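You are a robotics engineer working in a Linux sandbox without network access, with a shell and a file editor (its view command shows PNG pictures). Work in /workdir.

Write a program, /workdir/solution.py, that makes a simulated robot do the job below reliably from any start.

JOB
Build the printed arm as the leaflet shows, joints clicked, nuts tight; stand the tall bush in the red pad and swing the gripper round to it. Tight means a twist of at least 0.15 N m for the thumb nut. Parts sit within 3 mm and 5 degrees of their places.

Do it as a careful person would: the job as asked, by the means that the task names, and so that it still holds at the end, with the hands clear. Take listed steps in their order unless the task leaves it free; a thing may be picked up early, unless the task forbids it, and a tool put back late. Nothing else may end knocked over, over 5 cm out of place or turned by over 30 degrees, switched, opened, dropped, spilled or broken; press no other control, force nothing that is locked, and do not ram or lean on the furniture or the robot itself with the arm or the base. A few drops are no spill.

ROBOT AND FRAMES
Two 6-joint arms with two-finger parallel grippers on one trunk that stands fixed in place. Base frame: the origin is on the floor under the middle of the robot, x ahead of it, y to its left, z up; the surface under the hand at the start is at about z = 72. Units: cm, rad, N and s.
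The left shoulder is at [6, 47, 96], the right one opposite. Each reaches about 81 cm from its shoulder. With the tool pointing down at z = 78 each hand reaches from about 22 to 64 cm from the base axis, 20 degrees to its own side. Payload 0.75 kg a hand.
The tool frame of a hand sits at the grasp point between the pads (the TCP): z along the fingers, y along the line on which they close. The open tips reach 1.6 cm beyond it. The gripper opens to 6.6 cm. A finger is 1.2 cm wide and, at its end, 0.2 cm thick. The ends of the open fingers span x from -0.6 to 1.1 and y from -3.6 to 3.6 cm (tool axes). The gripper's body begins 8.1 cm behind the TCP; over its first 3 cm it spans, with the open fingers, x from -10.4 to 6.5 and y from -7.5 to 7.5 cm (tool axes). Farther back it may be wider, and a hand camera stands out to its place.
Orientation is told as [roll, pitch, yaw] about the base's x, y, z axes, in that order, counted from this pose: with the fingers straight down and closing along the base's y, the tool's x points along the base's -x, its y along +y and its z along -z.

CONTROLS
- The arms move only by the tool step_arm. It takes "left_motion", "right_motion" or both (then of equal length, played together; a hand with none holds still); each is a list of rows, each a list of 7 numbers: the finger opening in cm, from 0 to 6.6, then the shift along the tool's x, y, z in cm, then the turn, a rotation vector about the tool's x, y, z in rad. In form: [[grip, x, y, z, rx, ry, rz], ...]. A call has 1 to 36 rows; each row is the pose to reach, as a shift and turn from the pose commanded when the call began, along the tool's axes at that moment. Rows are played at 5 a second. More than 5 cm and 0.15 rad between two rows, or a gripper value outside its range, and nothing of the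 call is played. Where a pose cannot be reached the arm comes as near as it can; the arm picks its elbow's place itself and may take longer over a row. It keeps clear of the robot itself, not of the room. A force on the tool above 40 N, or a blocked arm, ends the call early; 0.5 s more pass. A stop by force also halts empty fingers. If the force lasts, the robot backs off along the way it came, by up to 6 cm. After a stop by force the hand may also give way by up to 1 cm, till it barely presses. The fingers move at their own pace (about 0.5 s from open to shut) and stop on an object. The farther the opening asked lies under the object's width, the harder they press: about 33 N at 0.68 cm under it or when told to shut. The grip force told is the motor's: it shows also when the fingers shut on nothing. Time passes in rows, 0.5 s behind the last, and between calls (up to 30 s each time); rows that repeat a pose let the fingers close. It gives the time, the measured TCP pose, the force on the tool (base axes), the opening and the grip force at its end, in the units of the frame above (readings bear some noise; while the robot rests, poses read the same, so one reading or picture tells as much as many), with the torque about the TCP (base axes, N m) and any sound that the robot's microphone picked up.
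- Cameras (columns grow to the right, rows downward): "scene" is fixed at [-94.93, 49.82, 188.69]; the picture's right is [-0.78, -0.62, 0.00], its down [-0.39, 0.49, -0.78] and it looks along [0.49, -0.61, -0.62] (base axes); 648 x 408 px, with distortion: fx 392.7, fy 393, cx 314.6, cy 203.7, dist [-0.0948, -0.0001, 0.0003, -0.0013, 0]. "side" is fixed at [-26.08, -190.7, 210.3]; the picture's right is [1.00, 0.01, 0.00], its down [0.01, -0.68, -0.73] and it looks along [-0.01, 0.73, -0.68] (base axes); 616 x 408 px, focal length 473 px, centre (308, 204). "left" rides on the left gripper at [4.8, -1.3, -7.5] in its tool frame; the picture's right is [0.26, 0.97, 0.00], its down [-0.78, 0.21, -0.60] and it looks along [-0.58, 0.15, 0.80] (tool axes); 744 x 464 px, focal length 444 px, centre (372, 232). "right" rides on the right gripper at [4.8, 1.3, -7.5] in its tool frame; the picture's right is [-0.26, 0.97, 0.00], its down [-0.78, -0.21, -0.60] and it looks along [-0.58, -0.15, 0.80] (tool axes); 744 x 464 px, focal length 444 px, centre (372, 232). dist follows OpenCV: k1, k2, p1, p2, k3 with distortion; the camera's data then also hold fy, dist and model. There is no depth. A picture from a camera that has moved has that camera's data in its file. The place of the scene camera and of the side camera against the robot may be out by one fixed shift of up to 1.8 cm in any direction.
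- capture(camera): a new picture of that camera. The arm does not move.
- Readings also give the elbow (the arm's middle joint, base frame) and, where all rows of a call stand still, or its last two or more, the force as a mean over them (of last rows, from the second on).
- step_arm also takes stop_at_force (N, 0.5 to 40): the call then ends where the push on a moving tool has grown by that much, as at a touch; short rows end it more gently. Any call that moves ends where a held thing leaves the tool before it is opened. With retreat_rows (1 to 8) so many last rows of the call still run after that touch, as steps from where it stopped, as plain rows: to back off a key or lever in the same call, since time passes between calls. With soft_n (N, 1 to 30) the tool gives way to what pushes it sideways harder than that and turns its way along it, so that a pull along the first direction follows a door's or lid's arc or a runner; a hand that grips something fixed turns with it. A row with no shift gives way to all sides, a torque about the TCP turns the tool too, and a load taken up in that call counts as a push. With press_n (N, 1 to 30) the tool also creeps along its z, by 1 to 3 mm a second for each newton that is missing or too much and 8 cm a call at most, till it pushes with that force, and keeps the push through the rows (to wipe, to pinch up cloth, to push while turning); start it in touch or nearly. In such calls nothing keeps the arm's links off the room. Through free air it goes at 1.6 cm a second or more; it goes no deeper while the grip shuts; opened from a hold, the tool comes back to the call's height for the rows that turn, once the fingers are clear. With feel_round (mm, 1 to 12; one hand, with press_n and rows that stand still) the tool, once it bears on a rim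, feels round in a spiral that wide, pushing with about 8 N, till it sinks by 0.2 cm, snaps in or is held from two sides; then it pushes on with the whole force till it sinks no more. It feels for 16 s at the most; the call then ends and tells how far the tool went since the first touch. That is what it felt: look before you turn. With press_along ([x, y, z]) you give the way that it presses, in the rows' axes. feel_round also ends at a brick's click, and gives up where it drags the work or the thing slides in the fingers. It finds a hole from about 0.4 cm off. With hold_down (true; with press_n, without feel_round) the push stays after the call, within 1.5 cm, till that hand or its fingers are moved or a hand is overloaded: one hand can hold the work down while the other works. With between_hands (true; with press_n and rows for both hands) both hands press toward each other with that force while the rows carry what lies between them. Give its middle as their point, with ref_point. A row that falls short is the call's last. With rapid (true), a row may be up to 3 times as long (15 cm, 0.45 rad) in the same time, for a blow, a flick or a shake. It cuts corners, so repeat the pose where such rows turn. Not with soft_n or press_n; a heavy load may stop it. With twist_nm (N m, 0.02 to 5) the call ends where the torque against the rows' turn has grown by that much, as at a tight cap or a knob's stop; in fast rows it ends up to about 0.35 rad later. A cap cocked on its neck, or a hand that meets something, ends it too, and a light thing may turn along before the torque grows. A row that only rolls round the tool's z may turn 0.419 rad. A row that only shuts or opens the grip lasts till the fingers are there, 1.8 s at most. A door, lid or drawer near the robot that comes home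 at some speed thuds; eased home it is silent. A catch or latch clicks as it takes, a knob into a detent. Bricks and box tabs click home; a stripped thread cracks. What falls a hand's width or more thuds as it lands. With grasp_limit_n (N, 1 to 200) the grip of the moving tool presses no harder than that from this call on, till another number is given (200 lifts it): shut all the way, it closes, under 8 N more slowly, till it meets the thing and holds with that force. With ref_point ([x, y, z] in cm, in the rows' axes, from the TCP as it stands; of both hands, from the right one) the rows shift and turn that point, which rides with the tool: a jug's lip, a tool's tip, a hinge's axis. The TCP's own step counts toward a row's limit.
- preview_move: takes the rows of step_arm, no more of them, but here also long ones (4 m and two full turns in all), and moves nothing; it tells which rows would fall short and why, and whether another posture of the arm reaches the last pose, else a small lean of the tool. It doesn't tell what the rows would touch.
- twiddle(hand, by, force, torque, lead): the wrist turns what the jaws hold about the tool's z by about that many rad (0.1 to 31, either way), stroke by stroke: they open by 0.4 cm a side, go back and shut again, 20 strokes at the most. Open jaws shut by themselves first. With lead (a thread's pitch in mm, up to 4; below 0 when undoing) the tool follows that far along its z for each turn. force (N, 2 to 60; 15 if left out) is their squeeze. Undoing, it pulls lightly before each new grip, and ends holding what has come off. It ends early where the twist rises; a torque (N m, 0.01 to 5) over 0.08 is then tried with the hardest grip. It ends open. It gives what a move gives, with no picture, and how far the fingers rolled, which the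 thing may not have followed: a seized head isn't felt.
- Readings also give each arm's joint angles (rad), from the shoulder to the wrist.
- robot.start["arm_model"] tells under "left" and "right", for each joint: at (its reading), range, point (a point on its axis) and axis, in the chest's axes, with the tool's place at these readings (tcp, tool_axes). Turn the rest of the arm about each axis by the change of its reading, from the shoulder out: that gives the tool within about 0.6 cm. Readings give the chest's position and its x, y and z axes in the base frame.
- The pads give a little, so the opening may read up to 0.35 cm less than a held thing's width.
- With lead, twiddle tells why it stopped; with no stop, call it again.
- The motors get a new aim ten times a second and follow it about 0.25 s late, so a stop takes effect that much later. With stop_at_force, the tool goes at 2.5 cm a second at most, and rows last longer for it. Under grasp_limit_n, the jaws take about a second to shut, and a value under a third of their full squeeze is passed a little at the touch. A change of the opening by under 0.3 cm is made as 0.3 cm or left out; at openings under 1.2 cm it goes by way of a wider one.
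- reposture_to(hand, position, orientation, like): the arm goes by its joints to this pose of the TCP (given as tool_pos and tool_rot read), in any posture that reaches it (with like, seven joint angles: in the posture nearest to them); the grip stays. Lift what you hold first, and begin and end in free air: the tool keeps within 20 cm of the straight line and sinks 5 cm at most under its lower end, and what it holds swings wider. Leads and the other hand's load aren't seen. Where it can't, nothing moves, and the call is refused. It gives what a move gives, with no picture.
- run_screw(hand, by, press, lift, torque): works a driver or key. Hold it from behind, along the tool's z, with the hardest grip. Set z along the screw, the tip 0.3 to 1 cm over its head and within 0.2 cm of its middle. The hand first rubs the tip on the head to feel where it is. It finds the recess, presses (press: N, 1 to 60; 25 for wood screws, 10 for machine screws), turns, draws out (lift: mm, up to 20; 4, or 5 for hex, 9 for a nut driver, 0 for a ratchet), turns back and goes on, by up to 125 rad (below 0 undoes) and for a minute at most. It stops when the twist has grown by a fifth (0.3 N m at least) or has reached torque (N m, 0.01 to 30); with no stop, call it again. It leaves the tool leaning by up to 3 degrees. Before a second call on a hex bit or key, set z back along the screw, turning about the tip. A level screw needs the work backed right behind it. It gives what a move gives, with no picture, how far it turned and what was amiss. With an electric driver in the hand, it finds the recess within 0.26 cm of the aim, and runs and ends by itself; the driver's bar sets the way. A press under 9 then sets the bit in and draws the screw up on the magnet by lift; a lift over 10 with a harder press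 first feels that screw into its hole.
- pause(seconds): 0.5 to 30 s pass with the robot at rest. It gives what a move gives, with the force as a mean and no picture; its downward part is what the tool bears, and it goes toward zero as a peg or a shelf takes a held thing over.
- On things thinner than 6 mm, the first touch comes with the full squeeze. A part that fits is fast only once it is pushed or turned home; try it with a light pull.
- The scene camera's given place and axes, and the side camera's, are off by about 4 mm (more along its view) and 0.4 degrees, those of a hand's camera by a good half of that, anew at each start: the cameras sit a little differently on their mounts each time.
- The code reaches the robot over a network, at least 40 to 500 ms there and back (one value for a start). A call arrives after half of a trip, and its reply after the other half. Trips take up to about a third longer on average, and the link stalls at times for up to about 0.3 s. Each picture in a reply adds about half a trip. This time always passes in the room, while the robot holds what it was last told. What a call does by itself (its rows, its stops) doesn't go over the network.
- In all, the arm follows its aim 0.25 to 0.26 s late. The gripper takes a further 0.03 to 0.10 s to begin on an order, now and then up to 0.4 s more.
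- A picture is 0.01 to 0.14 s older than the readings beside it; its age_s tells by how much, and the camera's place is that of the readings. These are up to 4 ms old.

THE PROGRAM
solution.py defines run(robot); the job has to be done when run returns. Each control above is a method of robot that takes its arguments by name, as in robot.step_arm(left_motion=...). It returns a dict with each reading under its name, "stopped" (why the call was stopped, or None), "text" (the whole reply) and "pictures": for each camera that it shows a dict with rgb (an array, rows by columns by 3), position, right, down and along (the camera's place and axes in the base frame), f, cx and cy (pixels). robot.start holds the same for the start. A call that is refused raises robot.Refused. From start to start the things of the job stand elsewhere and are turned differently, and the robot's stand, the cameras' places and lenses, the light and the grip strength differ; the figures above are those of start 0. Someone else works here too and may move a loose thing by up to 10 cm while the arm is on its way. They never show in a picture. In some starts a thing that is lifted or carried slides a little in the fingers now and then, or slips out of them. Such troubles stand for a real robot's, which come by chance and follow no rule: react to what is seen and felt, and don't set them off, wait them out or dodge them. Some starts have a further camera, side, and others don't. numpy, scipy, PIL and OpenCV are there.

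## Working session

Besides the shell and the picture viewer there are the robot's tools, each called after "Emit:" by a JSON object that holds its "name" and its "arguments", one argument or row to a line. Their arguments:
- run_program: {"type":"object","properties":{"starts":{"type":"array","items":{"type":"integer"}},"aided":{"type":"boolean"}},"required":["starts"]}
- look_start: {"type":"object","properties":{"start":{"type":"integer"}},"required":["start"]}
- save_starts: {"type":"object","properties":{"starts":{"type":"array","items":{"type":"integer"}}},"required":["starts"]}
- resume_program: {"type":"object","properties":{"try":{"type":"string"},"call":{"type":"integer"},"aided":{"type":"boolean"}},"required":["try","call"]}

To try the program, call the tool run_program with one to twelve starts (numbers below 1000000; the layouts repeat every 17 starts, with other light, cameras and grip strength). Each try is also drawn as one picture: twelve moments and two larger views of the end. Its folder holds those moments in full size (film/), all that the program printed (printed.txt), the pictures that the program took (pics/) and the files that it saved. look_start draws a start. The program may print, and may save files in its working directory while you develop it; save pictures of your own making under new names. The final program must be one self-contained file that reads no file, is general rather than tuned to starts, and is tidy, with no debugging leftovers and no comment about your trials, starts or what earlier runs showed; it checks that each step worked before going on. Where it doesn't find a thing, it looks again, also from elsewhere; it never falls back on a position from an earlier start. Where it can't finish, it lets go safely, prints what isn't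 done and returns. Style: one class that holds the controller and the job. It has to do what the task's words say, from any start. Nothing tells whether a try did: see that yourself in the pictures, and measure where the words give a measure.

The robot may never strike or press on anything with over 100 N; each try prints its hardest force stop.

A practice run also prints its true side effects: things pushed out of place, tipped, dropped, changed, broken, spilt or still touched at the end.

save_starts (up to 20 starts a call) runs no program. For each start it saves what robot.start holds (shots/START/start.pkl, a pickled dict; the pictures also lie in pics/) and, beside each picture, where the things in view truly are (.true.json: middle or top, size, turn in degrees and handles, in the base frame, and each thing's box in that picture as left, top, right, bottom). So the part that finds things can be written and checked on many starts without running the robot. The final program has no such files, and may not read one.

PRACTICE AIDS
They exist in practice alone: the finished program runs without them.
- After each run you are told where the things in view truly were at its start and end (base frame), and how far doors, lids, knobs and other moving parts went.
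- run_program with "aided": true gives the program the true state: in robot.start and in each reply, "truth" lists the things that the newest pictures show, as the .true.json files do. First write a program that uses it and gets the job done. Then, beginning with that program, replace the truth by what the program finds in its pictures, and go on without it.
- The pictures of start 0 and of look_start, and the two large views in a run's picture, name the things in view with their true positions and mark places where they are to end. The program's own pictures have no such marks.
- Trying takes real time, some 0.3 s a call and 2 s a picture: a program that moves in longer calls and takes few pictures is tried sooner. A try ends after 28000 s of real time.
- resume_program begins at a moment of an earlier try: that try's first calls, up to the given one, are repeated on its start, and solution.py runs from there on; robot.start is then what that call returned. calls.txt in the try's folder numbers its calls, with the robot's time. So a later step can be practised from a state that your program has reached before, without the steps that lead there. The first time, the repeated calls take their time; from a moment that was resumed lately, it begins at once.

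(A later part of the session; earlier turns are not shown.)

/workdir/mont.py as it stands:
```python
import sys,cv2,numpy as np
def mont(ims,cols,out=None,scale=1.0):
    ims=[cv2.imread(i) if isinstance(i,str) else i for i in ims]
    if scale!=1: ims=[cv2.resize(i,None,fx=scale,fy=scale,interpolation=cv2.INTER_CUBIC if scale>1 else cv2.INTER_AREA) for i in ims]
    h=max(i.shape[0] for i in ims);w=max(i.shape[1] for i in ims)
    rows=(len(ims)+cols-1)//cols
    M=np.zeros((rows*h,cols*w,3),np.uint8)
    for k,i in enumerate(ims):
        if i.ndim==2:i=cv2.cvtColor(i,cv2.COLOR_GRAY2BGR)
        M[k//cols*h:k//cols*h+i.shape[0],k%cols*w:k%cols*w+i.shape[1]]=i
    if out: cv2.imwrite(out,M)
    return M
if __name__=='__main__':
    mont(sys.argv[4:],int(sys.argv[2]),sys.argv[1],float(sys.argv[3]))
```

```bash
cd /workdir; cat src/p3.py src/p4.py
```

```text
class ArmBuilder:
    """The controller and the job.

    A node is a hand, a camera or a thing. Each but a hand has a pose in its parent's frame, and
    each has six places in the filter's state for the twist by which that pose is corrected.
    """

    def __init__(self, robot):
        self.robot = robot
        self.state, self.doubt = np.zeros(0), np.zeros((0, 0))
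        self.nodes, self.arms, self.gone = {}, {}, {'hub'}
        for hand, side in (("left", -1), ("right", 1)):
            shoulder = np.add(robot.start["chest position"], [6, -47 * side, 0])
            read, picture = tool_reading(robot.start, hand), robot.start["pictures"][hand]
            mount = inverse(read) @ frame(picture["right"], picture["down"], picture["along"], picture["position"])
            joints = backward(shoulder, read, joint_reading(robot.start, hand))
            self.arms[hand] = Record(shoulder=shoulder, mount=mount, joints=joints, aim=forward(shoulder, joints + DROOP),
                                     rest=DROOP, way=np.zeros(6),
                                     grip=OPEN, opening=robot.start[hand + "_grip_width"], errors=self.widen(ARM_ERRORS),
                                     view=view_of(picture), calibrated=False)
            self.add(hand, None, HERE, WANDER)
            self.add(hand + " camera", hand, mount, MOUNT)

    # -------------------------------------------------------------- the estimate

    def widen(self, sigmas):
        self.state = np.r_[self.state, np.zeros(len(sigmas))]
        self.doubt = block_diag(self.doubt, np.diag(np.square(sigmas)))
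        return slice(len(self.state) - len(sigmas), len(self.state))

    def add(self, name, parent, local, sigmas, kind=None):
        self.nodes[name] = Record(parent=parent, local=local, slot=self.widen(sigmas), kind=kind, score=0.0, lost=False)

    def things(self):
        return [name for name, node in self.nodes.items() if node.kind and not node.lost]

    def root(self, name):
        return name if self.nodes[name].parent in (None, "table") else self.root(self.nodes[name].parent)

    def bend(self, hand, joints):
        """By how much the joints truly stand off their readings."""
        arm = self.arms[hand]
        errors = self.state[arm.errors]
        return errors[:6] + errors[6:] * levers(arm.shoulder, joints)

    def joints(self, hand):
        return self.arms[hand].joints + self.bend(hand, self.arms[hand].joints)

    def pose(self, name):
        if name == "table":
            return shift(z=TABLE)
        node = self.nodes[name]
        base = self.pose(node.parent) if node.parent else forward(self.arms[name].shoulder, self.joints(name))
        return base @ node.local @ pose_of(self.state[node.slot])

    def rates(self, name):
        """The twist of a node in the base frame for a change of each place of the state."""
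        if name == "table":
            return np.zeros((6, len(self.state)))
        node = self.nodes[name]
        rates = self.rates(node.parent or "table")
        rates[:, node.slot] = adjoint(self.pose(name))
        if not node.parent:
            arm = self.arms[name]
            columns = jacobian(arm.shoulder, self.joints(name))
            rates[:, arm.errors] = np.c_[columns, columns * levers(arm.shoulder, arm.joints)]
        return rates

    def between(self, base, name):
        return inverse(self.pose(base)) @ self.pose(name)

    def link(self, base, name):
        """Like rates, for a node's pose against another's, in its own axes."""
        return adjoint(inverse(self.pose(name))) @ (self.rates(name) - self.rates(base))

    def doubt_between(self, base, name):
        link = self.link(base, name)
        return link @ self.doubt @ link.T

    def learn(self, base, name, pose, info, pull=0.0):
        """Takes in that a node lies at about this pose in another's frame."""
        before = self.state.copy()
        for _ in range(3):
            link, miss = self.link(base, name), twist_of(inverse(pose) @ self.between(base, name))
            gain = self.doubt @ link.T @ inverse(np.eye(6) + info @ link @ self.doubt @ link.T)
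            self.state = before + gain @ (pull - info @ (miss + link @ (before - self.state)))
            if norm(miss[:3]) < 0.3 and norm(miss[3:]) < 0.02:
                break
        self.doubt -= gain @ info @ link @ self.doubt
        self.doubt = (self.doubt + self.doubt.T) / 2

    def loosen(self, name, sigmas, point=(0, 0, 0)):
        """Takes in that a node may have shifted, and turned about a point of it."""
        slot, axes = self.nodes[name].slot, adjoint(shift(*point))
        self.doubt[slot, slot] += axes * np.square(sigmas) @ axes.T

    def attach(self, name, parent):
        """From now on a thing moves with another parent."""
        node, link, local = self.nodes[name], self.link(parent, name), self.between(parent, name)
        self.doubt[node.slot] = link @ self.doubt
        self.doubt[:, node.slot] = self.doubt @ link.T
        node.parent, node.local, self.state[node.slot] = parent, local, 0

    def put(self, name, parent, local, sigmas):
        """Starts a thing's estimate anew."""
        node = self.nodes[name]
        node.parent, node.local, node.lost = parent, local, False
        self.state[node.slot] = self.doubt[node.slot] = self.doubt[:, node.slot] = 0
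        self.loosen(name, sigmas)

    def moved(self, hand, read, like):
        """Takes in a new reading of a tool's pose; what the model of the arm misses changes as it travels."""
        arm, slot = self.arms[hand], self.nodes[hand].slot
        joints = backward(arm.shoulder, read, like)
        kept = np.exp(-norm((joints - arm.joints) * TRAVEL))
        arm.joints = joints
        self.state[slot] *= kept
        self.doubt[slot] *= kept
        self.doubt[:, slot] *= kept
        self.loosen(hand, WANDER * np.sqrt(1 - kept ** 2))

    # -------------------------------------------------------------- looking

    def arm_bodies(self, hand):
        arm, tool = self.arms[hand], self.pose(hand)
        return [(jaws(round(arm.opening, 1)), tool), (palm(hand), tool), (LINK, chain(arm.shoulder, self.joints(hand))[3][0])]

    def snap(self, hand):
        """A new picture, with a mask of what no arm covers."""
        view, arm = view_of(self.robot.capture(camera=hand)["pictures"][hand]), self.arms[hand]
        self.moved(hand, view.told @ inverse(arm.mount), arm.joints)
        view.hand, view.camera, arm.view = hand, hand + " camera", view
        view.free = ~grown(silhouette(view, jaws(round(arm.opening, 1)), self.between(view.camera, hand)), 6)
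        return view

    def shown(self, view, body, pose, others, most=420):
        """The edges of a body that show; its pose and the others' count in the camera's frame."""
        edges = outline_from(body, inverse(pose)[:3, 3], most)
        points = carry(pose, edges[:, :3])
        keep = within(view, project(view, points), 6) & (points[:, 2] > 2)
        for other, place, margin in others:
            if keep.any():
                back = inverse(place)
                keep[keep] = ~hides(other, carry(back, points[keep]), back[:3, 3], margin)
        return edges[keep]

    def blockers(self, camera, hand, without=None):
        """All that may hide something from a hand's camera at a pose, in the camera's frame."""
        bodies = [(self.nodes[name].kind.body, self.pose(name), 0.0) for name in self.things() if name != without]
        bodies += [(body, pose, 0.15) for body, pose in self.arm_bodies(OTHER[hand])]
        own = jaws(round(self.arms[hand].opening, 1)), self.between(hand + " camera", hand), 0.06
        return [own] + [(body, inverse(camera) @ pose, margin) for body, pose, margin in bodies]

    def track(self, view, name, slack_=0.0, start=HERE):
        """Fits a thing to a picture, from where it is thought to be."""
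        body, camera = self.nodes[name].kind.body, self.pose(view.camera)
        others = self.blockers(camera, view.hand, name)
        result = fit(view, inverse(camera) @ self.pose(name) @ start, lambda pose: self.shown(view, body, pose, others),
                     self.doubt_between(view.camera, name) + np.diag(np.square(slack_) * np.ones(6)))
        if result:
            result.whole = len(result.edges) / max(1, len(outline_from(body, inverse(result.pose)[:3, 3], 420)))
        return result

    def study(self, view, first=()):
        """Learns from all things that a picture shows; gives the score of each that should show."""
        ranges = {name: carry(self.between(view.camera, name), self.nodes[name].kind.body.centre) for name in self.things()}
        sizes = {name: self.nodes[name].kind.body.radius / norm(at) for name, at in ranges.items()}
        ahead = [name for name, at in ranges.items() if norm(at) < 45 and unit(at)[2] + sizes[name] > 0.7 and name != "leaflet"]
        scores = {}
        for name in sorted(ahead, key=lambda name: (name not in first, -sizes[name])):
            result = self.track(view, name)
            if result:
                scores[name] = result.score
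                if result.score > 0.75 * self.nodes[name].kind.score and result.surprise < 6 and (len(result.edges) > 45 or result.scatter < 3):
                    self.learn(view.camera, name, result.pose, result.info, result.pull)
                elif self.loose(name) and len(result.edges) > 60 and result.whole > 0.7:
                    self.nodes[name].lost = True
                self.report(view, name, result)
        return scores

    def loose(self, name):
        return self.nodes[name].parent == "table" and name not in ("stand", "leaflet")

    def look(self, hand, first=()):
        return self.study(self.snap(hand), first)

    def report(self, view, name, result):
        pass

    def calibrate(self, view):
        """Learns how the camera sits on its hand from the edges of the jaws."""
        body = jaws(round(self.arms[view.hand].opening, 2))
        result = fit(view, self.between(view.camera, view.hand), lambda pose: self.shown(view, body, pose, []),
                     self.doubt_between(view.camera, view.hand))
        if result and result.score > GOOD:
            self.learn(view.camera, view.hand, result.pose, result.info, result.pull)
            self.arms[view.hand].calibrated = True
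        self.report(view, view.hand, result)

    def search(self, view, wanted):
        """Looks in a picture for things that are wanted, and enters those that it finds."""
        camera = self.pose(view.camera)
        others = self.blockers(camera, view.hand)
        view.unclaimed = np.ones_like(view.free)
        for body, pose, margin in others:
            mask = view.free if margin else view.unclaimed
            mask &= ~grown(silhouette(view, body, pose), 4)
        axes = adjoint(inverse(camera)) @ self.rates(view.camera)
        found = []
        for kind in dict.fromkeys(map(kind_of, wanted)):
            sort = KINDS[kind]
            for rest in sort.rests:
                for pose in guesses(view, camera, sort, rest):
                    back = adjoint(inverse(pose)) @ axes
                    flat = adjoint(inverse(rest)) * np.multiply(ON_TABLE, [1, 1, 1, 1, 1, 0.01 if sort.round else 1])
                    flat[:, 5] *= min(1, 5 * sort.step / sort.body.radius)
                    doubt = anchored(back @ self.doubt @ back.T + flat @ flat.T, pose, sort.spot, sort.step)
                    result = fit(view, pose, lambda at: self.shown(view, sort.body, at, others), doubt)
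                    if result:
                        found.append((kind, rest, result))
        for kind, rest, result in sorted(found, key=lambda entry: -entry[2].score):
            sort = KINDS[kind]
            names = [name for name in wanted if kind_of(name) == kind and name not in self.things()]
            result.sighted, result.inside, result.ring = stands_out(view, sort, result.pose)
            result.place = camera @ result.pose
            result.taken = bool(names and result.score > sort.score and result.inside > sort.filled and result.ring > sort.bare and result.sighted > sort.sighted
                                and self.vacant(sort.body, camera @ result.pose))
            self.report(view, kind + "?", result)
            if result.taken:
                self.enter(view, names[0], rest, result)
                camera = self.pose(view.camera)
                view.unclaimed &= ~grown(silhouette(view, sort.body, result.pose), 4)

    def vacant(self, body, pose):
        middle = carry(pose, body.pieces[0].mean(0))
        return all(distance(self.nodes[name].kind.body, carry(inverse(self.pose(name)), middle)) > 0.3 for name in self.things())

    def enter(self, view, name, rest, result):
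        """Takes a thing that was found on the table into the estimate."""
        sort = KINDS[kind_of(name)]
        pose = self.between("table", view.camera) @ result.pose @ inverse(rest)
        local = shift(*pose[:2, 3]) @ turn(bearing(pose[:3, 0]) * Z) @ rest
        if name not in self.nodes:
            self.add(name, "table", local, np.zeros(6), sort)
        self.put(name, "table", local, np.zeros(6))
        flat = adjoint(inverse(rest)) * np.multiply(ON_TABLE, [4, 4, 1, 1, 1, 0.01 if sort.round else 1])
        self.doubt[self.nodes[name].slot, self.nodes[name].slot] = flat @ flat.T
        if name != "leaflet":
            self.learn(view.camera, name, result.pose, result.info, result.pull)
        if name == "stand":
            self.add("hub", "stand", HUB_START, [0.02, 0.02, 0.02, 0.002, 0.002, 0.03], KINDS["hub"])

    # -------------------------------------------------------------- moving

    def take(self, reply):
        for hand, arm in self.arms.items():
            self.moved(hand, tool_reading(reply, hand), joint_reading(reply, hand))
            arm.opening = max(0.0, reply[hand + "_grip_width"])
        return reply

    def lead(self, hand):
        """How far the command of each joint lies ahead of its reading."""
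        arm = self.arms[hand]
        return backward(arm.shoulder, arm.aim, arm.joints) - arm.joints

    def play(self, hand, poses, grip=None, touching=False, **options):
        """Commands the tool through poses.

        way tells to which side of its friction each joint is loaded, and rest is the lead of its
        command that would hold it in the middle.
        """
        arm = self.arms[hand]
        grips = np.broadcast_to(arm.grip if grip is None else grip, len(poses))
        rows = [[float(g), *map(float, twist_of(inverse(arm.aim) @ pose))] for g, pose in zip(grips, poses)]
        for step in np.diff([backward(arm.shoulder, pose, arm.joints) for pose in (arm.aim, *poses)], axis=0):
            arm.way = np.clip(arm.way + step / FRICTION, -1, 1)
        reply = self.take(self.robot.step_arm(**{hand + "_motion": rows}, **options))
        arm.grip, arm.aim = grips[-1], poses[-1]
        if reply["stopped"]:
            arm.aim, arm.rest, arm.way = tool_reading(reply, hand), DROOP, np.clip(-DROOP / FRICTION, -1, 1)
        elif not touching:
            arm.rest = np.clip(self.lead(hand) - arm.way * FRICTION, DROOP - 0.035, DROOP + 0.035)
        return reply

    def follow(self, hand, corners, pace=1.0, grip=None, **options):
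        """Commands the joints along straight lines through corners, starting and ending gently."""
        arm = self.arms[hand]
        path = densify([backward(arm.shoulder, arm.aim, arm.joints), *corners], 0.02)
        poses = chain(arm.shoulder, path)[-1]
        steps = np.array([twist_of(step) for step in inverse(poses[:-1]) @ poses[1:]])
        cost = np.max([norm(steps[:, :3], axis=1) / 4, norm(steps[:, 3:], axis=1) / 0.125,
                       np.abs(np.diff(path, axis=0)).max(1) / 0.2], 0)
        cost = np.r_[0, np.cumsum(cost + 1e-9)] / pace
        count = int(cost[-1] + min(2, 3 * cost[-1])) + 1
        speeds = np.minimum(np.minimum(np.arange(count) + 1, count - np.arange(count)), 3)
        marks = cost[-1] * np.cumsum(speeds) / speeds.sum()
        poses = chain(arm.shoulder, np.array([np.interp(marks, cost, angles) for angles in path.T]).T)[-1]
        if grip is not None and grip != arm.grip:
            poses = np.r_[[arm.aim], poses]
        for part in np.array_split(poses, 1 + (len(poses) - 1) // 35):
            reply = self.play(hand, part, grip, **options)
            if reply["stopped"]:
                break
        return reply

    def reading_for(self, hand, joints):
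        return joints - self.bend(hand, joints - self.bend(hand, joints))

    def obstacles(self, skip=()):
        """The things that no hand holds."""
        names = [name for name in self.things() if name not in skip and self.root(name) not in self.arms]
        return [(PLATFORM, HERE)] + [(self.nodes[name].kind.body, self.pose(name)) for name in names]

    def load(self, hand):
        """What a hand holds, with its pose in the tool's frame."""
        return [(self.nodes[name].kind.body, self.between(hand, name)) for name in self.things() if self.root(name) == hand]

    def room(self, hand, joints, obstacles, opening=None, load=(), enough=2.5):
        """For a stack of true joint angles, the arm's least distance from the table and from obstacles."""
        frames = chain(self.arms[hand].shoulder, joints)
        opening = self.arms[hand].opening if opening is None else opening
        parts = [(jaws(round(opening, 1)), frames[-1], 0.0), (palm(hand), frames[-1], 0.6), (LINK, frames[3], 1.0)]
        room = np.full(len(frames[0]), enough)
        for body, poses, spare in parts + [(body, frames[-1] @ held, 0.0) for body, held in load]:
            room = np.minimum(room, carry(poses, body.corners)[..., 2].min(1) - TABLE - spare)
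            middles = carry(poses, [body.centre])[:, 0]
            for other, place in obstacles:
                if norm(middles - carry(place, other.centre), axis=1).min() < body.radius + other.radius + enough:
                    room = np.minimum(room, gaps(body, inverse(place) @ poses, other, enough + spare) - spare)
        return room

    def other_arm(self, hand):
        other = OTHER[hand]
        return self.arm_bodies(other) + [(body, self.pose(other) @ held) for body, held in self.load(other)]

    def route(self, hand, goal, opening):
        """Corners of a free way to true joint angles, or None."""
        shoulder, start = self.arms[hand].shoulder, self.joints(hand)
        obstacles, load = self.obstacles() + self.other_arm(hand), self.load(hand)
        ends = [forward(shoulder, joints) for joints in (start, goal)]
        least = self.room(hand, np.array([start, goal]), obstacles, opening, load)

        @lru_cache(maxsize=None)
        def free(first, last):
            path = densify([first, last], 0.04)
            places = chain(shoulder, path)[-1][:, :3, 3]
            needed = [room - 0.2 + 0.2 * norm(places - end[:3, 3], axis=1) for room, end in zip(least, ends)]
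            return np.all(self.room(hand, path, obstacles, opening, load) >= np.minimum(np.min(needed, 0), 2.2))

        def exits(pose, joints):
            away = [shift(z=rise) @ pose @ shift(z=-back) for rise, back in ((0, 7), (7, 0), (8, 8), (16, 5), (24, 12), (12, 18))]
            return [joints] + [q for q in (backward(shoulder, pose, joints) for pose in away) if slack(q) > 0]

        high = [[], [backward(shoulder, parked(hand))], [(start + goal) / 2 + [0, -0.45, 0.1, 0, 0, 0]]]
        ways = [[start, a, *via, b, goal] for a in exits(ends[0], start) for b in exits(ends[1], goal) for via in high]
        for way in sorted(ways, key=lambda way: norm(np.diff(way, axis=0) * TRAVEL, axis=1).sum()):
            if all(free(tuple(a), tuple(b)) for a, b in zip(way, way[1:])):
                return way[1:]

    def make_way(self, hand, poses):
        """Parks the other arm if it is near any of these poses."""
        joints = np.array([backward(self.arms[hand].shoulder, pose) for pose in poses])
        others = self.other_arm(hand)
        if np.any(self.room(hand, joints, others, OPEN, enough=4) < self.room(hand, joints, [], OPEN, enough=4)):
            self.travel(OTHER[hand], parked(OTHER[hand]), insist=False)

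    def travel(self, hand, pose, grip=None, insist=True):
        """Goes to a pose by a free way; arrives within a centimetre or so."""
        arm = self.arms[hand]
        goal, opening = backward(arm.shoulder, pose), arm.opening if grip is None else max(grip, arm.opening)
        way = self.route(hand, goal, opening)
        if way is None and insist:
            self.travel(OTHER[hand], parked(OTHER[hand]), insist=False)
            way = self.route(hand, goal, opening)
        if way is None:
            raise RuntimeError(f"no free way for the {hand} arm")
        last = [corner for corner in [self.joints(hand), *way] if norm(corner - goal) > 1e-6][-1:] or [goal]
        corners = [self.reading_for(hand, corner) + DROOP for corner in way]
        corners[-1] = corners[-1] + FRICTION * np.clip((goal - last[0]) / 0.02, -1, 1)
        if self.follow(hand, corners, grip=grip)["stopped"]:
            raise RuntimeError(f"the {hand} arm was stopped on its way")
        arm.aim = blend(arm.aim, forward(arm.shoulder, arm.joints + DROOP + arm.way * FRICTION), 0.4)
        arm.rest = self.lead(hand) - arm.way * FRICTION

    def facing(self, hand, point, distance_, axes, row=120):
        """The tool's pose, with these axes, from which a point shows in a row of the picture."""
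        ray = carry(self.nodes[hand + " camera"].local, distance_ * unit(np.array([0, (row - 232) / 444, 1])))
        return shift(*(point - carry(axes, ray))) @ axes

    def stride(self, hand, steps, pace, grip=None, push=None, **options):
        """Turns the joints by steps, with the command of each ahead by its friction.

        push is a force and its point, for a tool that bears on something on its way.
        """
        arm, corners = self.arms[hand], []
        at, way = arm.joints + arm.rest, arm.way
        for step in steps:
            step = step * ((step * way > 0) | (np.abs(step) > 0.0008))
            way = np.where(step != 0, np.sign(step), way)
            lead = way * FRICTION + (self.strain(hand, at + self.bend(hand, at), *push) if push else 0)
            corners += [at + lead, at + step + lead]
            at = at + step
        return self.follow(hand, corners + [at] * bool(push), pace, grip, touching=bool(push), **options)

    def strain(self, hand, joints, force, point):
        """The lead of each joint's command that makes the tool push with a force at a point."""
        return jacobian(self.arms[hand].shoulder, joints).T @ np.r_[force, np.cross(point, force)] / STIFFNESS

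    def glide(self, hand, pose, pace=0.4, grip=None, **options):
        """Goes straight to a nearby pose."""
        now, joints = self.pose(hand), self.joints(hand)
        miss = twist_of(inverse(now) @ pose)
        count = 1 + int(norm(miss[:3]) / 1.5 + norm(miss[3:]) / 0.15)
        path = [backward(self.arms[hand].shoulder, blend(now, pose, n / count), joints) for n in range(count + 1)]
        return self.stride(hand, np.diff(path, axis=0), pace, grip, **options)

    def nudge(self, hand, pose, point):
        """A small step toward a pose, most exact at a point; shoulder and elbow aren't reversed for a trifle."""
        arm, at, weights = self.arms[hand], shift(*point), np.array([1, 1, 1, 7, 7, 7])
        miss = np.r_[weights * twist_of(inverse(at) @ pose @ inverse(self.pose(hand)) @ at), np.zeros(6)]
        rates = np.r_[weights[:, None] * (adjoint(inverse(at)) @ jacobian(arm.shoulder, self.joints(hand))), 2 * np.eye(6)]
        stiff = np.sign(arm.way) * [0, 1, 1, 0, 0, 0]
        step = lsq_linear(rates, miss, (np.where(stiff > 0, 0, -1), np.where(stiff < 0, 0, 1)))
        if step.cost > 0.03:
            step = lsq_linear(rates, miss)
        return self.stride(hand, [step.x], 0.2)

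    def advance(self, hand, goal, point, axis, till=0.0, patience=4):
        """Steps along an axis that ends at a goal of the tool, till so far from it; False where it stalls.

        The point, in the tool's frame, is the one to keep on the line.
        """
        stalls, nearest = 0, np.inf
        for _ in range(40):
            miss = carry(goal, point) - carry(self.pose(hand), point)
            left = miss @ axis
            stalls, nearest = (0, left) if left < nearest - 0.08 else (stalls + 1, nearest)
            self.trace(hand, left, miss - left * axis)
            if left < till + 0.06 or stalls >= patience:
                break
            wanted = max(till, left - 0.3) * axis + 0.3 * (miss - left * axis)
            if self.nudge(hand, shift(*-wanted) @ goal, carry(self.pose(hand), point))["stopped"]:
                break
        return left < till + 0.06

    def trace(self, *values):
        pass

    def grip(self, hand, opening):
        return self.play(hand, [self.arms[hand].aim] * 2, opening)

    def bear(self, hand, pose, force, point, pace=0.15, **options):
        """Aims for a pose while the tool, which touches something at a point, pushes on it with a force."""
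        arm, joints = self.arms[hand], self.joints(hand)
        goal, lead = arm.joints + backward(arm.shoulder, pose, joints) - joints, self.strain(hand, joints, force, point)
        return self.follow(hand, [goal + arm.rest + lead + np.clip(lead, -FRICTION, FRICTION)], pace, touching=True, **options)
```

```bash
cd /workdir; cat src/p5.py src/p6.py; cat dev/harness.py dev/e12lib.py dev/e14.py dev/t24.py mk.sh
```

```text
    # -------------------------------------------------------------- finding things

    def missing(self):
        return [name for name in NAMES if name not in self.things() and name not in self.gone]

    def scan(self, view):
        """Tracks what a picture shows, and searches it for what is missing."""
        if not self.arms[view.hand].calibrated:
            self.calibrate(view)
        self.study(view, ["stand"])
        if "stand" not in self.nodes:
            self.search(view, ["stand"])
        if "stand" in self.nodes and self.missing():
            self.search(view, self.missing())

    def survey(self, wanted, thorough=False):
        """Looks over the table till the wanted things are found, each round from other sides."""
        for lap, swing in enumerate((0, 0.5, -0.4)):
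            for hand, side in (("right", -1), ("left", 1)):
                for x, y, azimuth, tilt in SURVEY:
                    if not set(wanted) & set(self.missing()) and (lap or not thorough):
                        return
                    pose = self.facing(hand, np.array([x, side * y, TABLE]), 36, pointing(-side * (azimuth + swing), tilt))
                    if self.ease(hand, [pose])[0] < np.inf:
                        self.travel(hand, pose, OPEN)
                        self.scan(self.snap(hand))
                self.travel(hand, parked(hand))
        if set(wanted) & set(self.missing()):
            raise RuntimeError("not found: " + ", ".join(sorted(set(wanted) & set(self.missing()))))

    # -------------------------------------------------------------- planning

    def ease(self, hand, poses, opening=OPEN, obstacles=None, load=(), least=1.5, lift=None):
        """A cost for each pose of the tool; infinite where it is out of reach or without the least room.

        With lift, the hand may come very near things, if it has the room once it is moved by that much.
        """
        shoulder, obstacles = self.arms[hand].shoulder, self.obstacles() if obstacles is None else obstacles
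        poses = np.array(poses)
        reached = norm(carry(poses, [-HAND * Z])[:, 0] - shoulder, axis=1) < UPPER_ARM + FOREARM
        joints, costs = np.zeros((len(poses), 6)), np.full(len(poses), np.inf)
        for n in np.flatnonzero(reached):
            joints[n] = backward(shoulder, poses[n])
            spare = slack(joints[n] - self.state[self.arms[hand].errors][:6])
            if spare > 0.02:
                costs[n] = 0.25 / (spare + 0.1)
        good = np.flatnonzero(costs < np.inf)
        if len(good):
            room = self.room(hand, joints[good], obstacles, opening, load)
            if lift is not None:
                lifted = np.array([backward(shoulder, shift(*lift) @ poses[n], joints[n]) for n in good])
                room = np.where(room > 0.03, self.room(hand, lifted, obstacles, opening, load), 0)
            costs[good] += np.where(room > least, 0.6 / np.maximum(room, 0.01), np.inf)
        return costs

    def pick_costs(self, hand, name, pose):
        """The cost of each way to grip a thing that lies at a pose."""
        grasps, body = grasps_of(kind_of(name)), self.nodes[name].kind.body
        obstacles, costs = self.obstacles([name]), np.zeros(len(grasps))
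        for opening in {grasp.opening for grasp in grasps}:
            which = [n for n, grasp in enumerate(grasps) if grasp.opening == opening]
            tools = np.array([pose @ grasps[n].pose for n in which])
            costs[which] = self.ease(hand, tools, opening, obstacles, least=0.35, lift=1.5 * Z)
            good = [n for n in which if costs[n] < np.inf]
            if good:
                backed = np.array([pose @ grasps[n].pose @ shift(z=-APPROACH) for n in good])
                costs[good] += 0.3 * self.ease(hand, backed, opening, obstacles + [(body, pose)], least=0.3)
        return costs + [0.5 * grasp.cost + 0.1 * grasp.roll for grasp in grasps]

    def seat_costs(self, hand, name, seat, free):
        """For each way to hold a thing, the least cost of seating it, and the seat's turn for that."""
        grasps, turns = grasps_of(kind_of(name)), twins(kind_of(name))
        obstacles, up = self.obstacles([name]), seat[:3, 2]
        costs = np.zeros((len(grasps), len(turns)))
        for width in {grasp.width for grasp in grasps}:
            which = [n for n, grasp in enumerate(grasps) if grasp.width == width]
            tools = np.array([seat @ twin @ grasps[n].pose for n in which for twin in turns])
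            _, first, again = np.unique(tools.round(3) + 0.0, axis=0, return_index=True, return_inverse=True)
            tools, opening = tools[first], min(OPEN, width + 0.8)
            cost = self.ease(hand, tools, opening, obstacles, least=0.25, lift=1.0 * up)
            good = cost < np.inf
            if good.any():
                cost[good] += 0.3 * self.ease(hand, shift(*(free + HOVER) * up) @ tools[good], opening, obstacles, least=0.3)
            costs[which] = cost[again.ravel()].reshape(len(which), -1)
        costs += np.array([grasp.cost + 0.3 * grasp.roll for grasp in grasps])[:, None]
        return costs.min(1), [turns[n] for n in costs.argmin(1)]

    def outlook(self, hand, name, others):
        """A pose from which a hand's camera best tells how a thing stands to others."""
        poses = {thing: self.pose(thing) for thing in (name, *others)}
        point = poses[name][:3, 3]
        radial = bearing(point - self.arms[hand].shoulder)
        tools = np.array([self.facing(hand, point, reach, pointing(radial + swing, tilt, roll), 190)
                          for swing in np.linspace(-1.5, 1.5, 11) for reach in (16, 22)
                          for tilt, roll in ((0.15, 0), (0.5, 0), (0.85, 0), (1.0, PI), (1.45, PI))])
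        costs = self.ease(hand, tools, least=2.2)
        good = np.flatnonzero(costs < np.inf)
        joints = np.array([backward(self.arms[hand].shoulder, tools[n]) for n in good]).reshape(-1, 6)
        good = good[self.room(hand, joints, self.other_arm(hand), OPEN, enough=4.5) > 4] if len(good) else good
        prior = inverse(self.doubt_between(others[0], name) + 1e-8 * np.eye(6))
        view, best = self.arms[hand].view, (np.inf, None)
        for n in good:
            camera, infos = tools[n] @ self.nodes[hand + " camera"].local, []
            for thing, pose in poses.items():
                seen = inverse(camera) @ pose
                edges = self.shown(view, self.nodes[thing].kind.body, seen, self.blockers(camera, hand, thing), 120)
                axes = adjoint(inverse(pose) @ poses[name])
                info = information(seen, edges, edge_terms(view, seen, edges)[2], 0.5)[0] if len(edges) > 12 else 0 * prior
                infos.append(axes.T @ info @ axes + np.eye(6))
            doubt = inverse(0.3 * prior + inverse(inverse(infos[0]) + inverse(sum(infos[1:]))))
            cost = np.sqrt(np.diag(doubt) @ [1, 1, 0.3, 2, 2, 4]) + 0.004 * costs[n]
            best = min(best, (cost, n), key=lambda entry: entry[0])
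        return None if best[1] is None else tools[best[1]]

    # -------------------------------------------------------------- taking things up

    def confirm(self, hand, name):
        """Whether a thing is seen where it was; a thing that looks much alike both ways round is tried both ways."""
        view, node = self.snap(hand), self.nodes[name]
        if kind_of(name) in ("foot", "column", "bracket"):
            results = [self.track(view, name, [0.1, 0.1, 0, 0, 0, 0.03], start) for start in (HERE, turn(PI * Z))]
            if all(results) and results[1].score > results[0].score + 0.01:
                self.put(name, "table", self.between("table", name) @ turn(PI * Z), ON_TABLE / [5, 5, 1, 1, 1, 5])
        score = self.study(view, [name]).get(name, 0)
        if score < 0.8 * node.kind.score:
            node.lost = True
            self.search(view, self.missing())
            return False
        return True

    def pick(self, hand, name, grasp):
        """Grips a thing and lifts it; False if it isn't there or isn't held."""
        arm = self.arms[hand]
        tool = self.pose(name) @ grasp.pose
        self.make_way(hand, [tool, tool @ shift(z=-APPROACH)])
        self.travel(hand, tool @ shift(z=-APPROACH), OPEN)
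        if not self.confirm(hand, name) or norm(self.pose(name) @ grasp.pose - tool) > 1.5:
            return False
        self.glide(hand, self.pose(name) @ grasp.pose @ shift(z=-1.6), grip=grasp.opening)
        if self.look(hand, [name]).get(name, 1) < 0.2 or self.nodes[name].lost:
            self.nodes[name].lost = True
            return False
        tool = self.pose(name) @ grasp.pose
        self.advance(hand, tool, PINCH, tool[:3, 2], patience=2)
        self.grip(hand, 0)
        if abs(arm.opening - grasp.width + 0.15) > 0.4:
            self.grip(hand, grasp.opening)
            self.glide(hand, self.pose(hand) @ shift(z=-APPROACH))
            self.loosen(name, ON_TABLE / [4, 4, 1, 1, 1, 2])
            return False
        arm.width = arm.opening
        self.attach(name, hand)
        pinch = grasp.pose @ shift(*PINCH)
        self.shake(name, pinch, [0.08, 0.3, 0.08, 0.05, 0.04, 0.05])
        rows = adjoint(inverse(pinch))[[1, 3, 5]] / [[0.04], [0.02], [0.02]]
        self.learn(hand, name, inverse(grasp.pose), rows.T @ rows)
        self.glide(hand, shift(z=3) @ self.pose(hand))
        return self.still_held(hand, name)

    def shake(self, name, pinch, sigmas):
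        """Takes in that a held thing may have shifted; pinch is the frame of the grip in the thing's."""
        slot, axes = self.nodes[name].slot, adjoint(pinch)
        self.doubt[slot, slot] += axes * np.square(sigmas) @ axes.T

    def still_held(self, hand, name):
        """Looks where a held thing sits in the jaws now."""
        arm, node = self.arms[hand], self.nodes[name]
        if arm.opening < arm.width - 0.45 or arm.opening < 0.15:
            node.lost, node.parent = True, "table"
            return False
        view, pinch = self.snap(hand), self.between(name, hand) @ shift(*PINCH)
        self.shake(name, pinch, [0.03, 0.01, 0.03, 0.004, 0.015, 0.004])
        result = self.track(view, name)
        if result and result.score < max(0.85 * node.score, 0.75 * node.kind.score):
            self.shake(name, pinch, [0.25, 0.02, 0.25, 0.02, 0.12, 0.02])
        node.score = self.study(view, [name]).get(name, 0)
        return True

    # -------------------------------------------------------------- putting things in place

    def miss(self, name, parent, seat):
        """The twist from a seat to a thing."""
        return twist_of(inverse(seat) @ self.between(parent, name))

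    def tool_for(self, hand, name, parent, seat, height):
        """The tool's pose that brings a held thing to a height above its seat."""
        return self.pose(parent) @ seat @ shift(z=height) @ self.between(name, hand)

    def watch(self, hands, name, parent):
        for hand in hands:
            self.look(hand, [parent, name])

    def post(self, hand, name, parent):
        """Brings a hand's camera to where it best sees a thing and what it goes on; False if there is no such place."""
        pose = self.outlook(hand, name, [parent])
        if pose is not None:
            self.travel(hand, pose, OPEN, insist=False)
        return pose is not None

    def bring(self, hand, name, parent, seat, free):
        """Carries a held thing to just above its seat, with the other camera looking on."""
        hover = self.tool_for(hand, name, parent, seat, free + HOVER)
        self.make_way(hand, [hover, self.tool_for(hand, name, parent, seat, 0)])
        self.travel(hand, hover)
        return self.still_held(hand, name)

    def lower(self, hand, name, parent, seat, height, patience=4):
        axis = -(self.pose(parent) @ seat)[:3, 2]
        return self.advance(hand, self.tool_for(hand, name, parent, seat, 0), self.between(hand, name)[:3, 3], axis, height, patience)

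# ---------------------------------------------------------------- dev harness
import pickle, time, os, json, traceback
np.set_printoptions(linewidth=200, suppress=True, precision=2)
class Proxy:
    def __init__(s, robot): s.r=robot; s.n=0; s.t=0; s.start=robot.start; s.Refused=robot.Refused; s.b=None; s.truth=None
    def __getattr__(s, name):
        f=getattr(s.r,name)
        def call(**k):
            s.n+=1; r=f(**k); s.t=r.get('t',s.t)
            if r.get('truth'): s.truth=r['truth']
            extra=[l for l in r['text'].split('\n') if l and not l.startswith(('left_','right_','t:','chest','left joints','right joints','stops so far'))]
            if extra and name!='capture': s.b.log('   !',name,' | '.join(extra)[:300],[k for k in r if not k.startswith(('left','right')) and k not in('t','text','pictures','stopped','truth','chest position','chest axes')])
            return r
        return call
def overlay(view,results,S=1):
    im=cv2.resize(np.clip(view.rgb,0,255).astype(np.uint8)[:,:,::-1].copy(),None,fx=S,fy=S,interpolation=cv2.INTER_CUBIC)
    for name,r in results:
        if r is None: continue
        px,n,_=edge_terms(view,r.pose,r.edges); o,w=match(view,px,n,1.0)
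        for p,ww in zip(px,w): cv2.circle(im,tuple(np.round(((p+.5)*S-.5)*16).astype(int)),14,(255,0,255) if ww>.25 else (0,255,255),-1,cv2.LINE_AA,4)
        cv2.putText(im,'%s %.2f'%(name,r.score),tuple((np.clip(px.mean(0),[0,12],[650,460])*S).astype(int)),0,0.5,(0,0,255),1,cv2.LINE_AA)
    return im
_view_of=view_of
def view_of(p):
    v=_view_of(p); v.rgb=np.asarray(p['rgb']); v.res=[]; return v
class Dev(ArmBuilder):
    def log(s,*a):
        with open('log.txt','a') as f: print('%d %.0f'%(s.robot.n,s.robot.t),*a,file=f)
    def report(s,view,name,r):
        if r is not None and (not name.endswith('?') or r.taken): view.res.append((name,r))
    def snap(s,hand):
        s.flush(); v=super().snap(hand); v.n=s.robot.n; s.last=v; return v
    def flush(s):
        v=getattr(s,'last',None); s.last=None
        if v is not None and v.res:
            os.makedirs('ov',exist_ok=True); cv2.imwrite('ov/%04d.jpg'%v.n,overlay(v,v.res,2),[1,88])
            with open('fits.txt','a') as f: print(v.n,v.hand,'; '.join('%s %.2f n%d sc%.1f su%.1f'%(n,r.score,len(r.edges),r.scatter,r.surprise) for n,r in v.res),file=f)
    def save(s,tag=''):
        s.flush(); d={k:v for k,v in s.__dict__.items() if k not in('robot','last')}
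        d['nodes']={n:Record(**{**v.__dict__,'kind':bool(v.kind)}) for n,v in s.nodes.items()}
        d['arms']={n:Record(**{**a.__dict__,'view':Record(centre=a.view.centre,focus=a.view.focus,size=a.view.size)}) for n,a in s.arms.items()}
        os.makedirs('ck',exist_ok=True); pickle.dump(d,open('ck/%d.pkl'%s.robot.n,'wb')); s.log('CHECKPOINT',tag)
def dev_builder(robot):
    P=Proxy(robot); cfg=open('/workdir/dev/resume.txt').read().split()
    if cfg and robot.start.get('t',1)>0:
        b=Dev.__new__(Dev); b.__dict__.update(pickle.load(open('/workdir/runs/%s/ck/%s.pkl'%tuple(cfg[:2]),'rb'))); b.robot=P; P.n=int(cfg[1])
        for n,v in b.nodes.items(): v.kind=KINDS[kind_of(n)] if v.kind else None
        b.resumed=True
    else: b=Dev(P); b.resumed=False
    P.b=b
    return b
def _play(s,hand,poses,grip=None,touching=False,**o):
    before=s.arms[hand].joints; r=ArmBuilder.play(s,hand,poses,grip,touching,**o)
    with open('leads.txt','a') as f: print(json.dumps([s.robot.n,hand,bool(touching),len(s.load(hand)),len(poses),list(s.arms[hand].joints),list(s.arms[hand].joints-before),list(s.lead(hand)),list(s.arms[hand].rest)]),file=f)
    return r
Dev.play=_play
def _trace(s,hand,left,side): s.log('     adv %.1f'%(left*10),side*10,'rest',(s.arms[hand].rest*1000).round(0))
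Dev.trace=_trace
def choose(b,name,parent,seat,free):
    best=[]
    for h in b.arms:
        pc=b.pick_costs(h,name,b.pose(name)); sc,tw=b.seat_costs(h,name,b.pose(parent)@seat,free); i=np.argmin(pc+sc); best.append(((pc+sc)[i],h,i,seat@tw[i]))
    c,h,i,seat=min(best,key=lambda e:e[0]); g=grasps_of(kind_of(name))[i]; b.log(name,'cost',c,h,g.tilt,g.roll,g.width)
    return h,g,seat
def st(b,tag,name,parent,seat,h,r=None): b.log(tag,b.miss(name,parent,seat)*[10,10,10,57,57,57],*([r[h+'_force'],r[h+'_moment']] if r else [np.sqrt(np.diag(b.doubt_between(parent,name)))*[10,10,10,57,57,57]]))
def put_on(b,name,parent,seat,free,forces):
    h,g,seat=choose(b,name,parent,seat,free); S=lambda t,r=None:st(b,t,name,parent,seat,h,r)
    ok=b.pick(h,name,g); b.log('picked',ok,b.arms[h].opening,twist_of(g.pose@b.between(h,name)))
    b.bring(h,name,parent,seat,free); S('hover')
    b.post(OTHER[h],name,parent); b.look(OTHER[h],[parent,name]); S('other')
    b.lower(h,name,parent,seat,free+0.7); b.watch([h,OTHER[h]],name,parent); S('look'); b.save('above '+name)
    ok=b.lower(h,name,parent,seat,max(0.1,free-0.5)); b.watch([h,OTHER[h]],name,parent); S('entered %s'%ok)
    for F in forces:
        for k in range(8):
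            z=b.miss(name,parent,seat)[2]; up=(b.pose(parent)@seat)[:3,2]
            r=b.bear(h,b.tool_for(h,name,parent,seat,z-0.3),-F*up,b.pose(name)[:3,3]); S('bear %d'%F,r)
            if z-b.miss(name,parent,seat)[2]<0.06: break
    b.watch([h,OTHER[h]],name,parent); S('look')
    b.bear(h,b.pose(h),0*Z,b.pose(name)[:3,3],0.3); b.save('pressed '+name)
    return h,g,seat
def let_go(b,h,g,name,parent,seat):
    b.attach(name,parent); b.grip(h,min(OPEN,g.width+0.8)); b.loosen(name,[.05,.05,.1,.02,.02,.02]); b.glide(h,b.pose(h)@shift(z=-5))
    b.watch([h,OTHER[h]],name,parent); st(b,'released',name,parent,seat,h); b.save('released '+name)
def tru(b,near):
    t=min(b.robot.truth,key=lambda t:norm(np.subtract(t['centre'],near))) if b.robot.truth else None
    return t and (t['centre'],t.get('yaw'))
def nutrun(b,h,name,parent,seat,bias,n=30):
        arm=b.arms[h]
        A=shift(*b.pose(name)[:3,3]); G=inverse(A)@b.pose(h); b.attach(name,parent)
        ang=np.radians(np.arange(-120,121,10)); c=b.ease(h,[shift(*(b.pose(parent)@seat)[:3,3])@turn(a*Z)@G for a in ang],3.1,b.obstacles([name]),least=0.2,lift=Z)
        ok=np.flatnonzero(c<2.2); lo,hi=ang[ok[0]],ang[ok[-1]]; b.log(lo,hi)
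        def sweep(a1,pace,**o):
            j=b.joints(h); a0=bearing((b.pose(h)@inverse(G))[:3,0]); path=[j]+[backward(arm.shoulder,A@turn(a*Z)@G,j) for a in np.linspace(a0,a1,12)[1:]]
            return b.stride(h,np.diff(path,axis=0),pace,**o),a0
        def off(): return (carry(b.pose(h)@inverse(G),[0,0,0])-A[:3,3])*10
        tight=0
        for k in range(n):
            F=bias*unit(np.cross(Z,A[:3,3]-b.pose('hub')[:3,3]))-2*Z
            r,a0=sweep(lo,1.0,grip=0,push=(F,A[:3,3]),twist_nm=0.3); a1=bearing((b.pose(h)@inverse(G))[:3,0]); o1=off()
            b.nodes[name].local=b.nodes[name].local@shift(z=PITCH*(a1-a0)/2/PI); b.loosen(name,[0,0,0.02,0,0,0]); b.loosen('hub',[0,0,0,0,0,0.02])
            A=shift(*b.pose(name)[:3,3]); sweep(hi,1.0,grip=3.1); o2=off()
            if k%3==0 or r['stopped']: b.look(h,[parent,name]); A=shift(*b.pose(name)[:3,3]); b.log('   look',b.miss(name,parent,seat)[:3]*10,tru(b,A[:3,3]),tru(b,b.pose('foot')[:3,3]),'hub %.1f'%np.degrees(b.miss('hub','stand',HUB_START)[5]))
            b.nudge(h,A@turn(hi*Z)@G,A[:3,3]); b.log('turned %.0f'%np.degrees(a1-a0),o1,r[h+'_force'],r[h+'_moment'],'back',o2,off())
            tight+=bool(r['stopped'])
            if tight==3: break
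        b.save('strokes')
def run(robot):
    b=dev_builder(robot)
    try: nutrun(b,'left','brass nut 1','foot',shift(-3.7,0,1.2),6)
    except Exception: b.log(traceback.format_exc())
    b.flush()
# planner feasibility on true layouts
from t22 import *
def world(k):
    st=pickle.load(open('/workdir/shots/%d/start.pkl'%k,'rb')); b=ArmBuilder(Fake(st)); T=truth(k); seen=[]
    hub=HUBS[k]
    def put(n,x,y,yaw,origin=False):
        s=KINDS[kind_of(n)]; P=turn(np.radians(yaw)*Z)@s.rests[0]; c=carry(P,s.body.centre)*(not origin)
        b.add(n,'table',shift(x-c[0],y-c[1])@P,np.zeros(6),s)
    put('stand',*hub,-90,True); b.add('hub','stand',HUB_START,np.zeros(6),KINDS['hub']); put('leaflet',*LEAF.get(k,(hub[0]+14,-25,-92)),True)
    for n in NAMES:
        for t in T:
            if t['name']==TN.get(kind_of(n)) and not any(norm(np.subtract(t['centre'],c))<.5 for c in seen) and n not in b.nodes:
                seen.append(t['centre']); put(n,*t['centre'][:2],t['yaw'])
    return b
HUBS={k:(52.5,0.5) for k in range(17)}; HUBS.update({7:(57.5,.5),9:(57.5,.5),11:(57.5,.5),14:(52.5,-4.5),16:(52.5,-4.5)})
LEAF={7:(78,-19,-90),8:(66.8,-17,-101),9:(76.6,-17,-86),10:(67.3,-18.5,-86),11:(72.6,-22,-100),12:(67.3,-25,-94),13:(63.8,-22.5,-91),14:(64.9,-22.5,-93),15:(68.2,-28.6,-80),16:(67.2,-27,-100)}
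if __name__=='__main__':
  for kd in HANDLES: print(kd,len(grasps_of(kd)),end='; ')
  for k in map(int,sys.argv[1:]):
    b=world(k); used=[]; out=[]; t=time.time()
    for kd,par,seat,free in STEPS:
        ns=[n for n in b.things() if kind_of(n)==kd and n not in used]
        if not ns: continue
        n=ns[0]; used.append(n); S=b.pose(par)@seat; G=grasps_of(kd); s=kd+':'
        for h in('left','right'):
            pc=b.pick_costs(h,n,b.pose(n)); sc,_=b.seat_costs(h,n,S,free); i=np.argmin(pc+sc)
            s+=' %s %.1f/%.1f/%.1f'%(h[0],pc.min(),sc.min(),(pc+sc)[i])+('(w%.1f t%d r%d)'%(G[i].width,np.degrees(G[i].tilt),G[i].roll) if (pc+sc)[i]<np.inf else '')
        out.append(s); b.put(n,par,seat,np.zeros(6))
    print('\n',k,'%.0fs'%(time.time()-t),' | '.join(out).replace('inf','-'))
#!/bin/bash
# mk.sh extra... : builds solution.py from src + extras
cd /workdir; cat src/p[0-9].py "$@" > solution.py; python -c "import ast;ast.parse(open('solution.py').read())"; wc -l solution.py
```

```bash
cd /workdir; ls runs/004_start0/pics runs/020_start0 start0/pics; ls runs; cat runs/020_start0/calls.txt | tail -5
```

```text
runs/004_start0/pics:
000_left.json
000_left.png
000_right.json
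000_right.png
000_scene.json
000_scene.png
000_side.json
000_side.png
004_right.json
004_right.png
006_right.json
006_right.png
009_right.json
009_right.png
011_right.json
011_right.png
014_right.json
014_right.png
016_right.json
016_right.png
019_right.json
019_right.png
021_right.json
021_right.png
024_right.json
024_right.png
026_right.json
026_right.png
029_right.json
029_right.png
031_right.json
031_right.png

runs/020_start0:
calls.txt
ck
film
film.png
fits.txt
leads.txt
log.txt
ov
pics
printed.txt
solution.py

start0/pics:
000_left.json
000_left.png
000_right.json
000_right.png
000_scene.json
000_scene.png
000_side.json
000_side.png
002_start2
003_start0
004_start0
005_start0
006_start1
007_start0
007_start20
008_start0
009_start17
009_start18
009_start19
009_start21
009_start22
009_start23
010_start24
010_start25
010_start26
010_start27
010_start28
010_start29
010_start30
010_start31
010_start32
010_start33
011_start0
012_start0
013_start0
014_start0
015_start0
016_start0
017_start0
018_start0
019_start0
020_start0
256 717.4 s step_arm
257 719.0 s step_arm
258 724.8 s step_arm
259 730.2 s step_arm
260 732.0 s step_arm
```

```bash
cd /workdir; python mont.py v/leaf.png 3 0.85 runs/004_start0/pics/0{04,06,09,11,14,16}_right.png; python mont.py v/leaf2.png 3 0.85 runs/004_start0/pics/0{19,21,24,26,29,31}_right.png; cat runs/020_start0/log.txt | tail -32
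```

```text
184 403 turned -120 [0.28 0.06 0.51] [11.7, -6.6, 3.9] [0.3, 0.32, -0.1] back [ 0.04 -0.78  0.87] [ 0.7  -0.19  0.28]
187 418 turned -120 [-0.45 -1.41  0.62] [-12.2, 7.3, -2.3] [-0.23, 0.08, -0.04] back [ 0.65  1.72 -1.1 ] [ 1.08  1.5  -0.7 ]
190 434 turned -120 [-0.56 -1.97 -0.36] [-18.7, 11.4, -5.0] [-0.36, -0.07, 0.14] back [-2.71 -3.09  0.81] [-2.44 -3.1   1.02]
193 446    look [0.64 1.13 2.25] ([51.6, 4.1, 86.4], 94.0) ([52.5, 0.5, 85.4], -76.0) hub -1.5
194 449 turned -119 [1.22 1.47 1.17] [-21.7, 14.6, -1.7] [-0.08, -0.1, 0.16] back [ 3.52  4.77 -1.61] [ 4.41  4.2  -0.72]
197 465 turned -121 [-1.4  -3.93 -0.09] [-17.2, 9.4, -7.1] [-0.12, -0.13, 0.16] back [-5.66 -5.02  1.84] [-3.   -4.67  1.06]
200 479 turned -119 [0.79 1.   0.71] [-18.7, 10.9, -1.3] [-0.15, -0.07, 0.09] back [ 3.76  4.79 -2.06] [ 4.56  5.41 -0.27]
203 493    look [0.58 1.1  0.95] ([51.5, 4.1, 86.3], 92.0) ([52.5, 0.5, 85.4], -75.0) hub -0.4
204 496 turned -121 [-1.69 -3.96  0.06] [10.0, -7.1, -0.6] [0.08, 0.39, -0.11] back [-4.56 -4.82  0.78] [-3.37 -4.58  1.73]
207 510 turned -118 [1.47 3.41 1.86] [-19.1, 11.0, -2.3] [-0.22, -0.03, 0.07] back [ 4.16  4.97 -1.54] [ 4.08  5.3  -1.14]
210 524 turned -121 [-0.92 -4.07 -0.83] [15.6, -11.3, 0.4] [0.2, 0.2, -0.02] back [-4.07 -5.54  1.38] [-3.96 -5.78  1.39]
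213 537    look [0.59 1.1  0.16] ([51.7, 4.1, 86.2], 98.0) ([52.5, 0.4, 85.4], -77.0) hub -2.6
214 540 turned -118 [ 1.84  2.6  -0.18] [-5.0, 0.6, -2.3] [0.0, 0.24, -0.06] back [ 3.59  6.19 -1.18] [ 3.44  4.56 -0.98]
217 555 turned -121 [-2.25 -4.22  0.06] [6.7, -6.5, -1.8] [0.08, 0.36, -0.1] back [-5.55 -6.09  1.53] [-5.08 -6.28  1.6 ]
220 571 turned -117 [0.32 1.83 1.1 ] [-23.3, 14.4, -2.2] [-0.21, -0.18, 0.12] back [20.05 29.91 -5.01] [22.   29.17 -4.86]
223 584    look [ 0.6   1.11 -0.65] ([54.7, 3.4, 86.1], 139.0) ([52.5, 0.4, 85.4], -128.0) hub -2.6
224 588 turned -125 [-13.54 -23.34  12.42] [-9.7, 7.6, -0.9] [-0.04, 0.1, -0.02] back [-18.97 -27.03  10.38] [-15.73 -22.43   8.53]
227 601 turned -114 [13.46 18.95 -4.06] [-13.3, 8.7, 0.1] [0.1, 0.0, -0.03] back [ 8.21 15.66 -4.28] [ 9.82 14.99 -4.68]
230 614 turned -121 [-2.39 -8.08  5.  ] [-14.1, 9.2, -1.0] [-0.14, -0.01, 0.02] back [ -5.37 -11.52   3.28] [-3.38 -6.42  0.46]
233 625    look [ 0.61  1.11 -1.43] ([55.2, 3.1, 86.1], 130.0) ([52.5, 0.6, 85.4], -136.0) hub -2.6
234 628 turned -119 [4.28 6.71 0.16] [14.2, -9.4, 1.8] [0.04, 0.28, -0.09] back [3.91 6.98 0.1 ] [5.4  3.75 0.05]
237 642 turned -121 [-5.57 -3.52  3.54] [-18.0, 11.6, -2.0] [-0.22, -0.14, 0.13] back [-5.86 -4.29  0.18] [ 0.92 -2.25 -1.15]
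240 654 turned -119 [-1.98  2.93  0.55] [-14.0, 9.6, -1.6] [-0.05, 0.1, -0.03] back [0.09 3.63 1.25] [ 3.57  0.68 -0.26]
243 665    look [ 0.62  1.12 -2.24] ([55.2, 3.1, 86.1], 130.0) ([52.5, 0.6, 85.4], -136.0) hub -2.6
244 668 turned -121 [-4.34  0.05  1.23] [-9.8, 6.8, -1.6] [0.02, 0.26, -0.13] back [-3.7  -0.92  0.45] [-0.8  -0.42 -0.08]
247 681 turned -119 [0.17 0.6  1.72] [-16.9, 11.1, -1.2] [-0.16, -0.07, 0.08] back [ 0.25  0.31 -0.68] [ 0.76  0.81 -0.51]
250 693 turned -120 [ 0.21 -0.21  2.53] [-16.8, 11.0, -0.2] [-0.06, 0.05, -0.02] back [ 0.62 -0.37  1.08] [ 0.83 -0.57  0.88]
253 704    look [ 0.63  1.12 -3.03] ([55.2, 3.1, 86.1], 130.0) ([52.6, 0.5, 85.4], -136.0) hub -2.6
254 706 turned -119 [-0.13  0.34  3.12] [-18.9, 12.2, -0.7] [-0.23, -0.12, 0.13] back [-1.48 -0.26  0.41] [0.13 0.12 0.07]
257 719 turned -119 [ 0.49  1.49 -2.98] [-4.6, 2.8, -0.7] [-0.04, 0.15, -0.06] back [-0.18 -1.21  0.4 ] [ 0.98 -0.32  0.41]
260 732 turned -120 [0.02 1.75 0.33] [-16.8, 11.0, -1.7] [-0.17, -0.14, 0.12] back [-6.69 -0.95 -1.36] [-6.61 -2.   -1.69]
260 732 CHECKPOINT strokes
```

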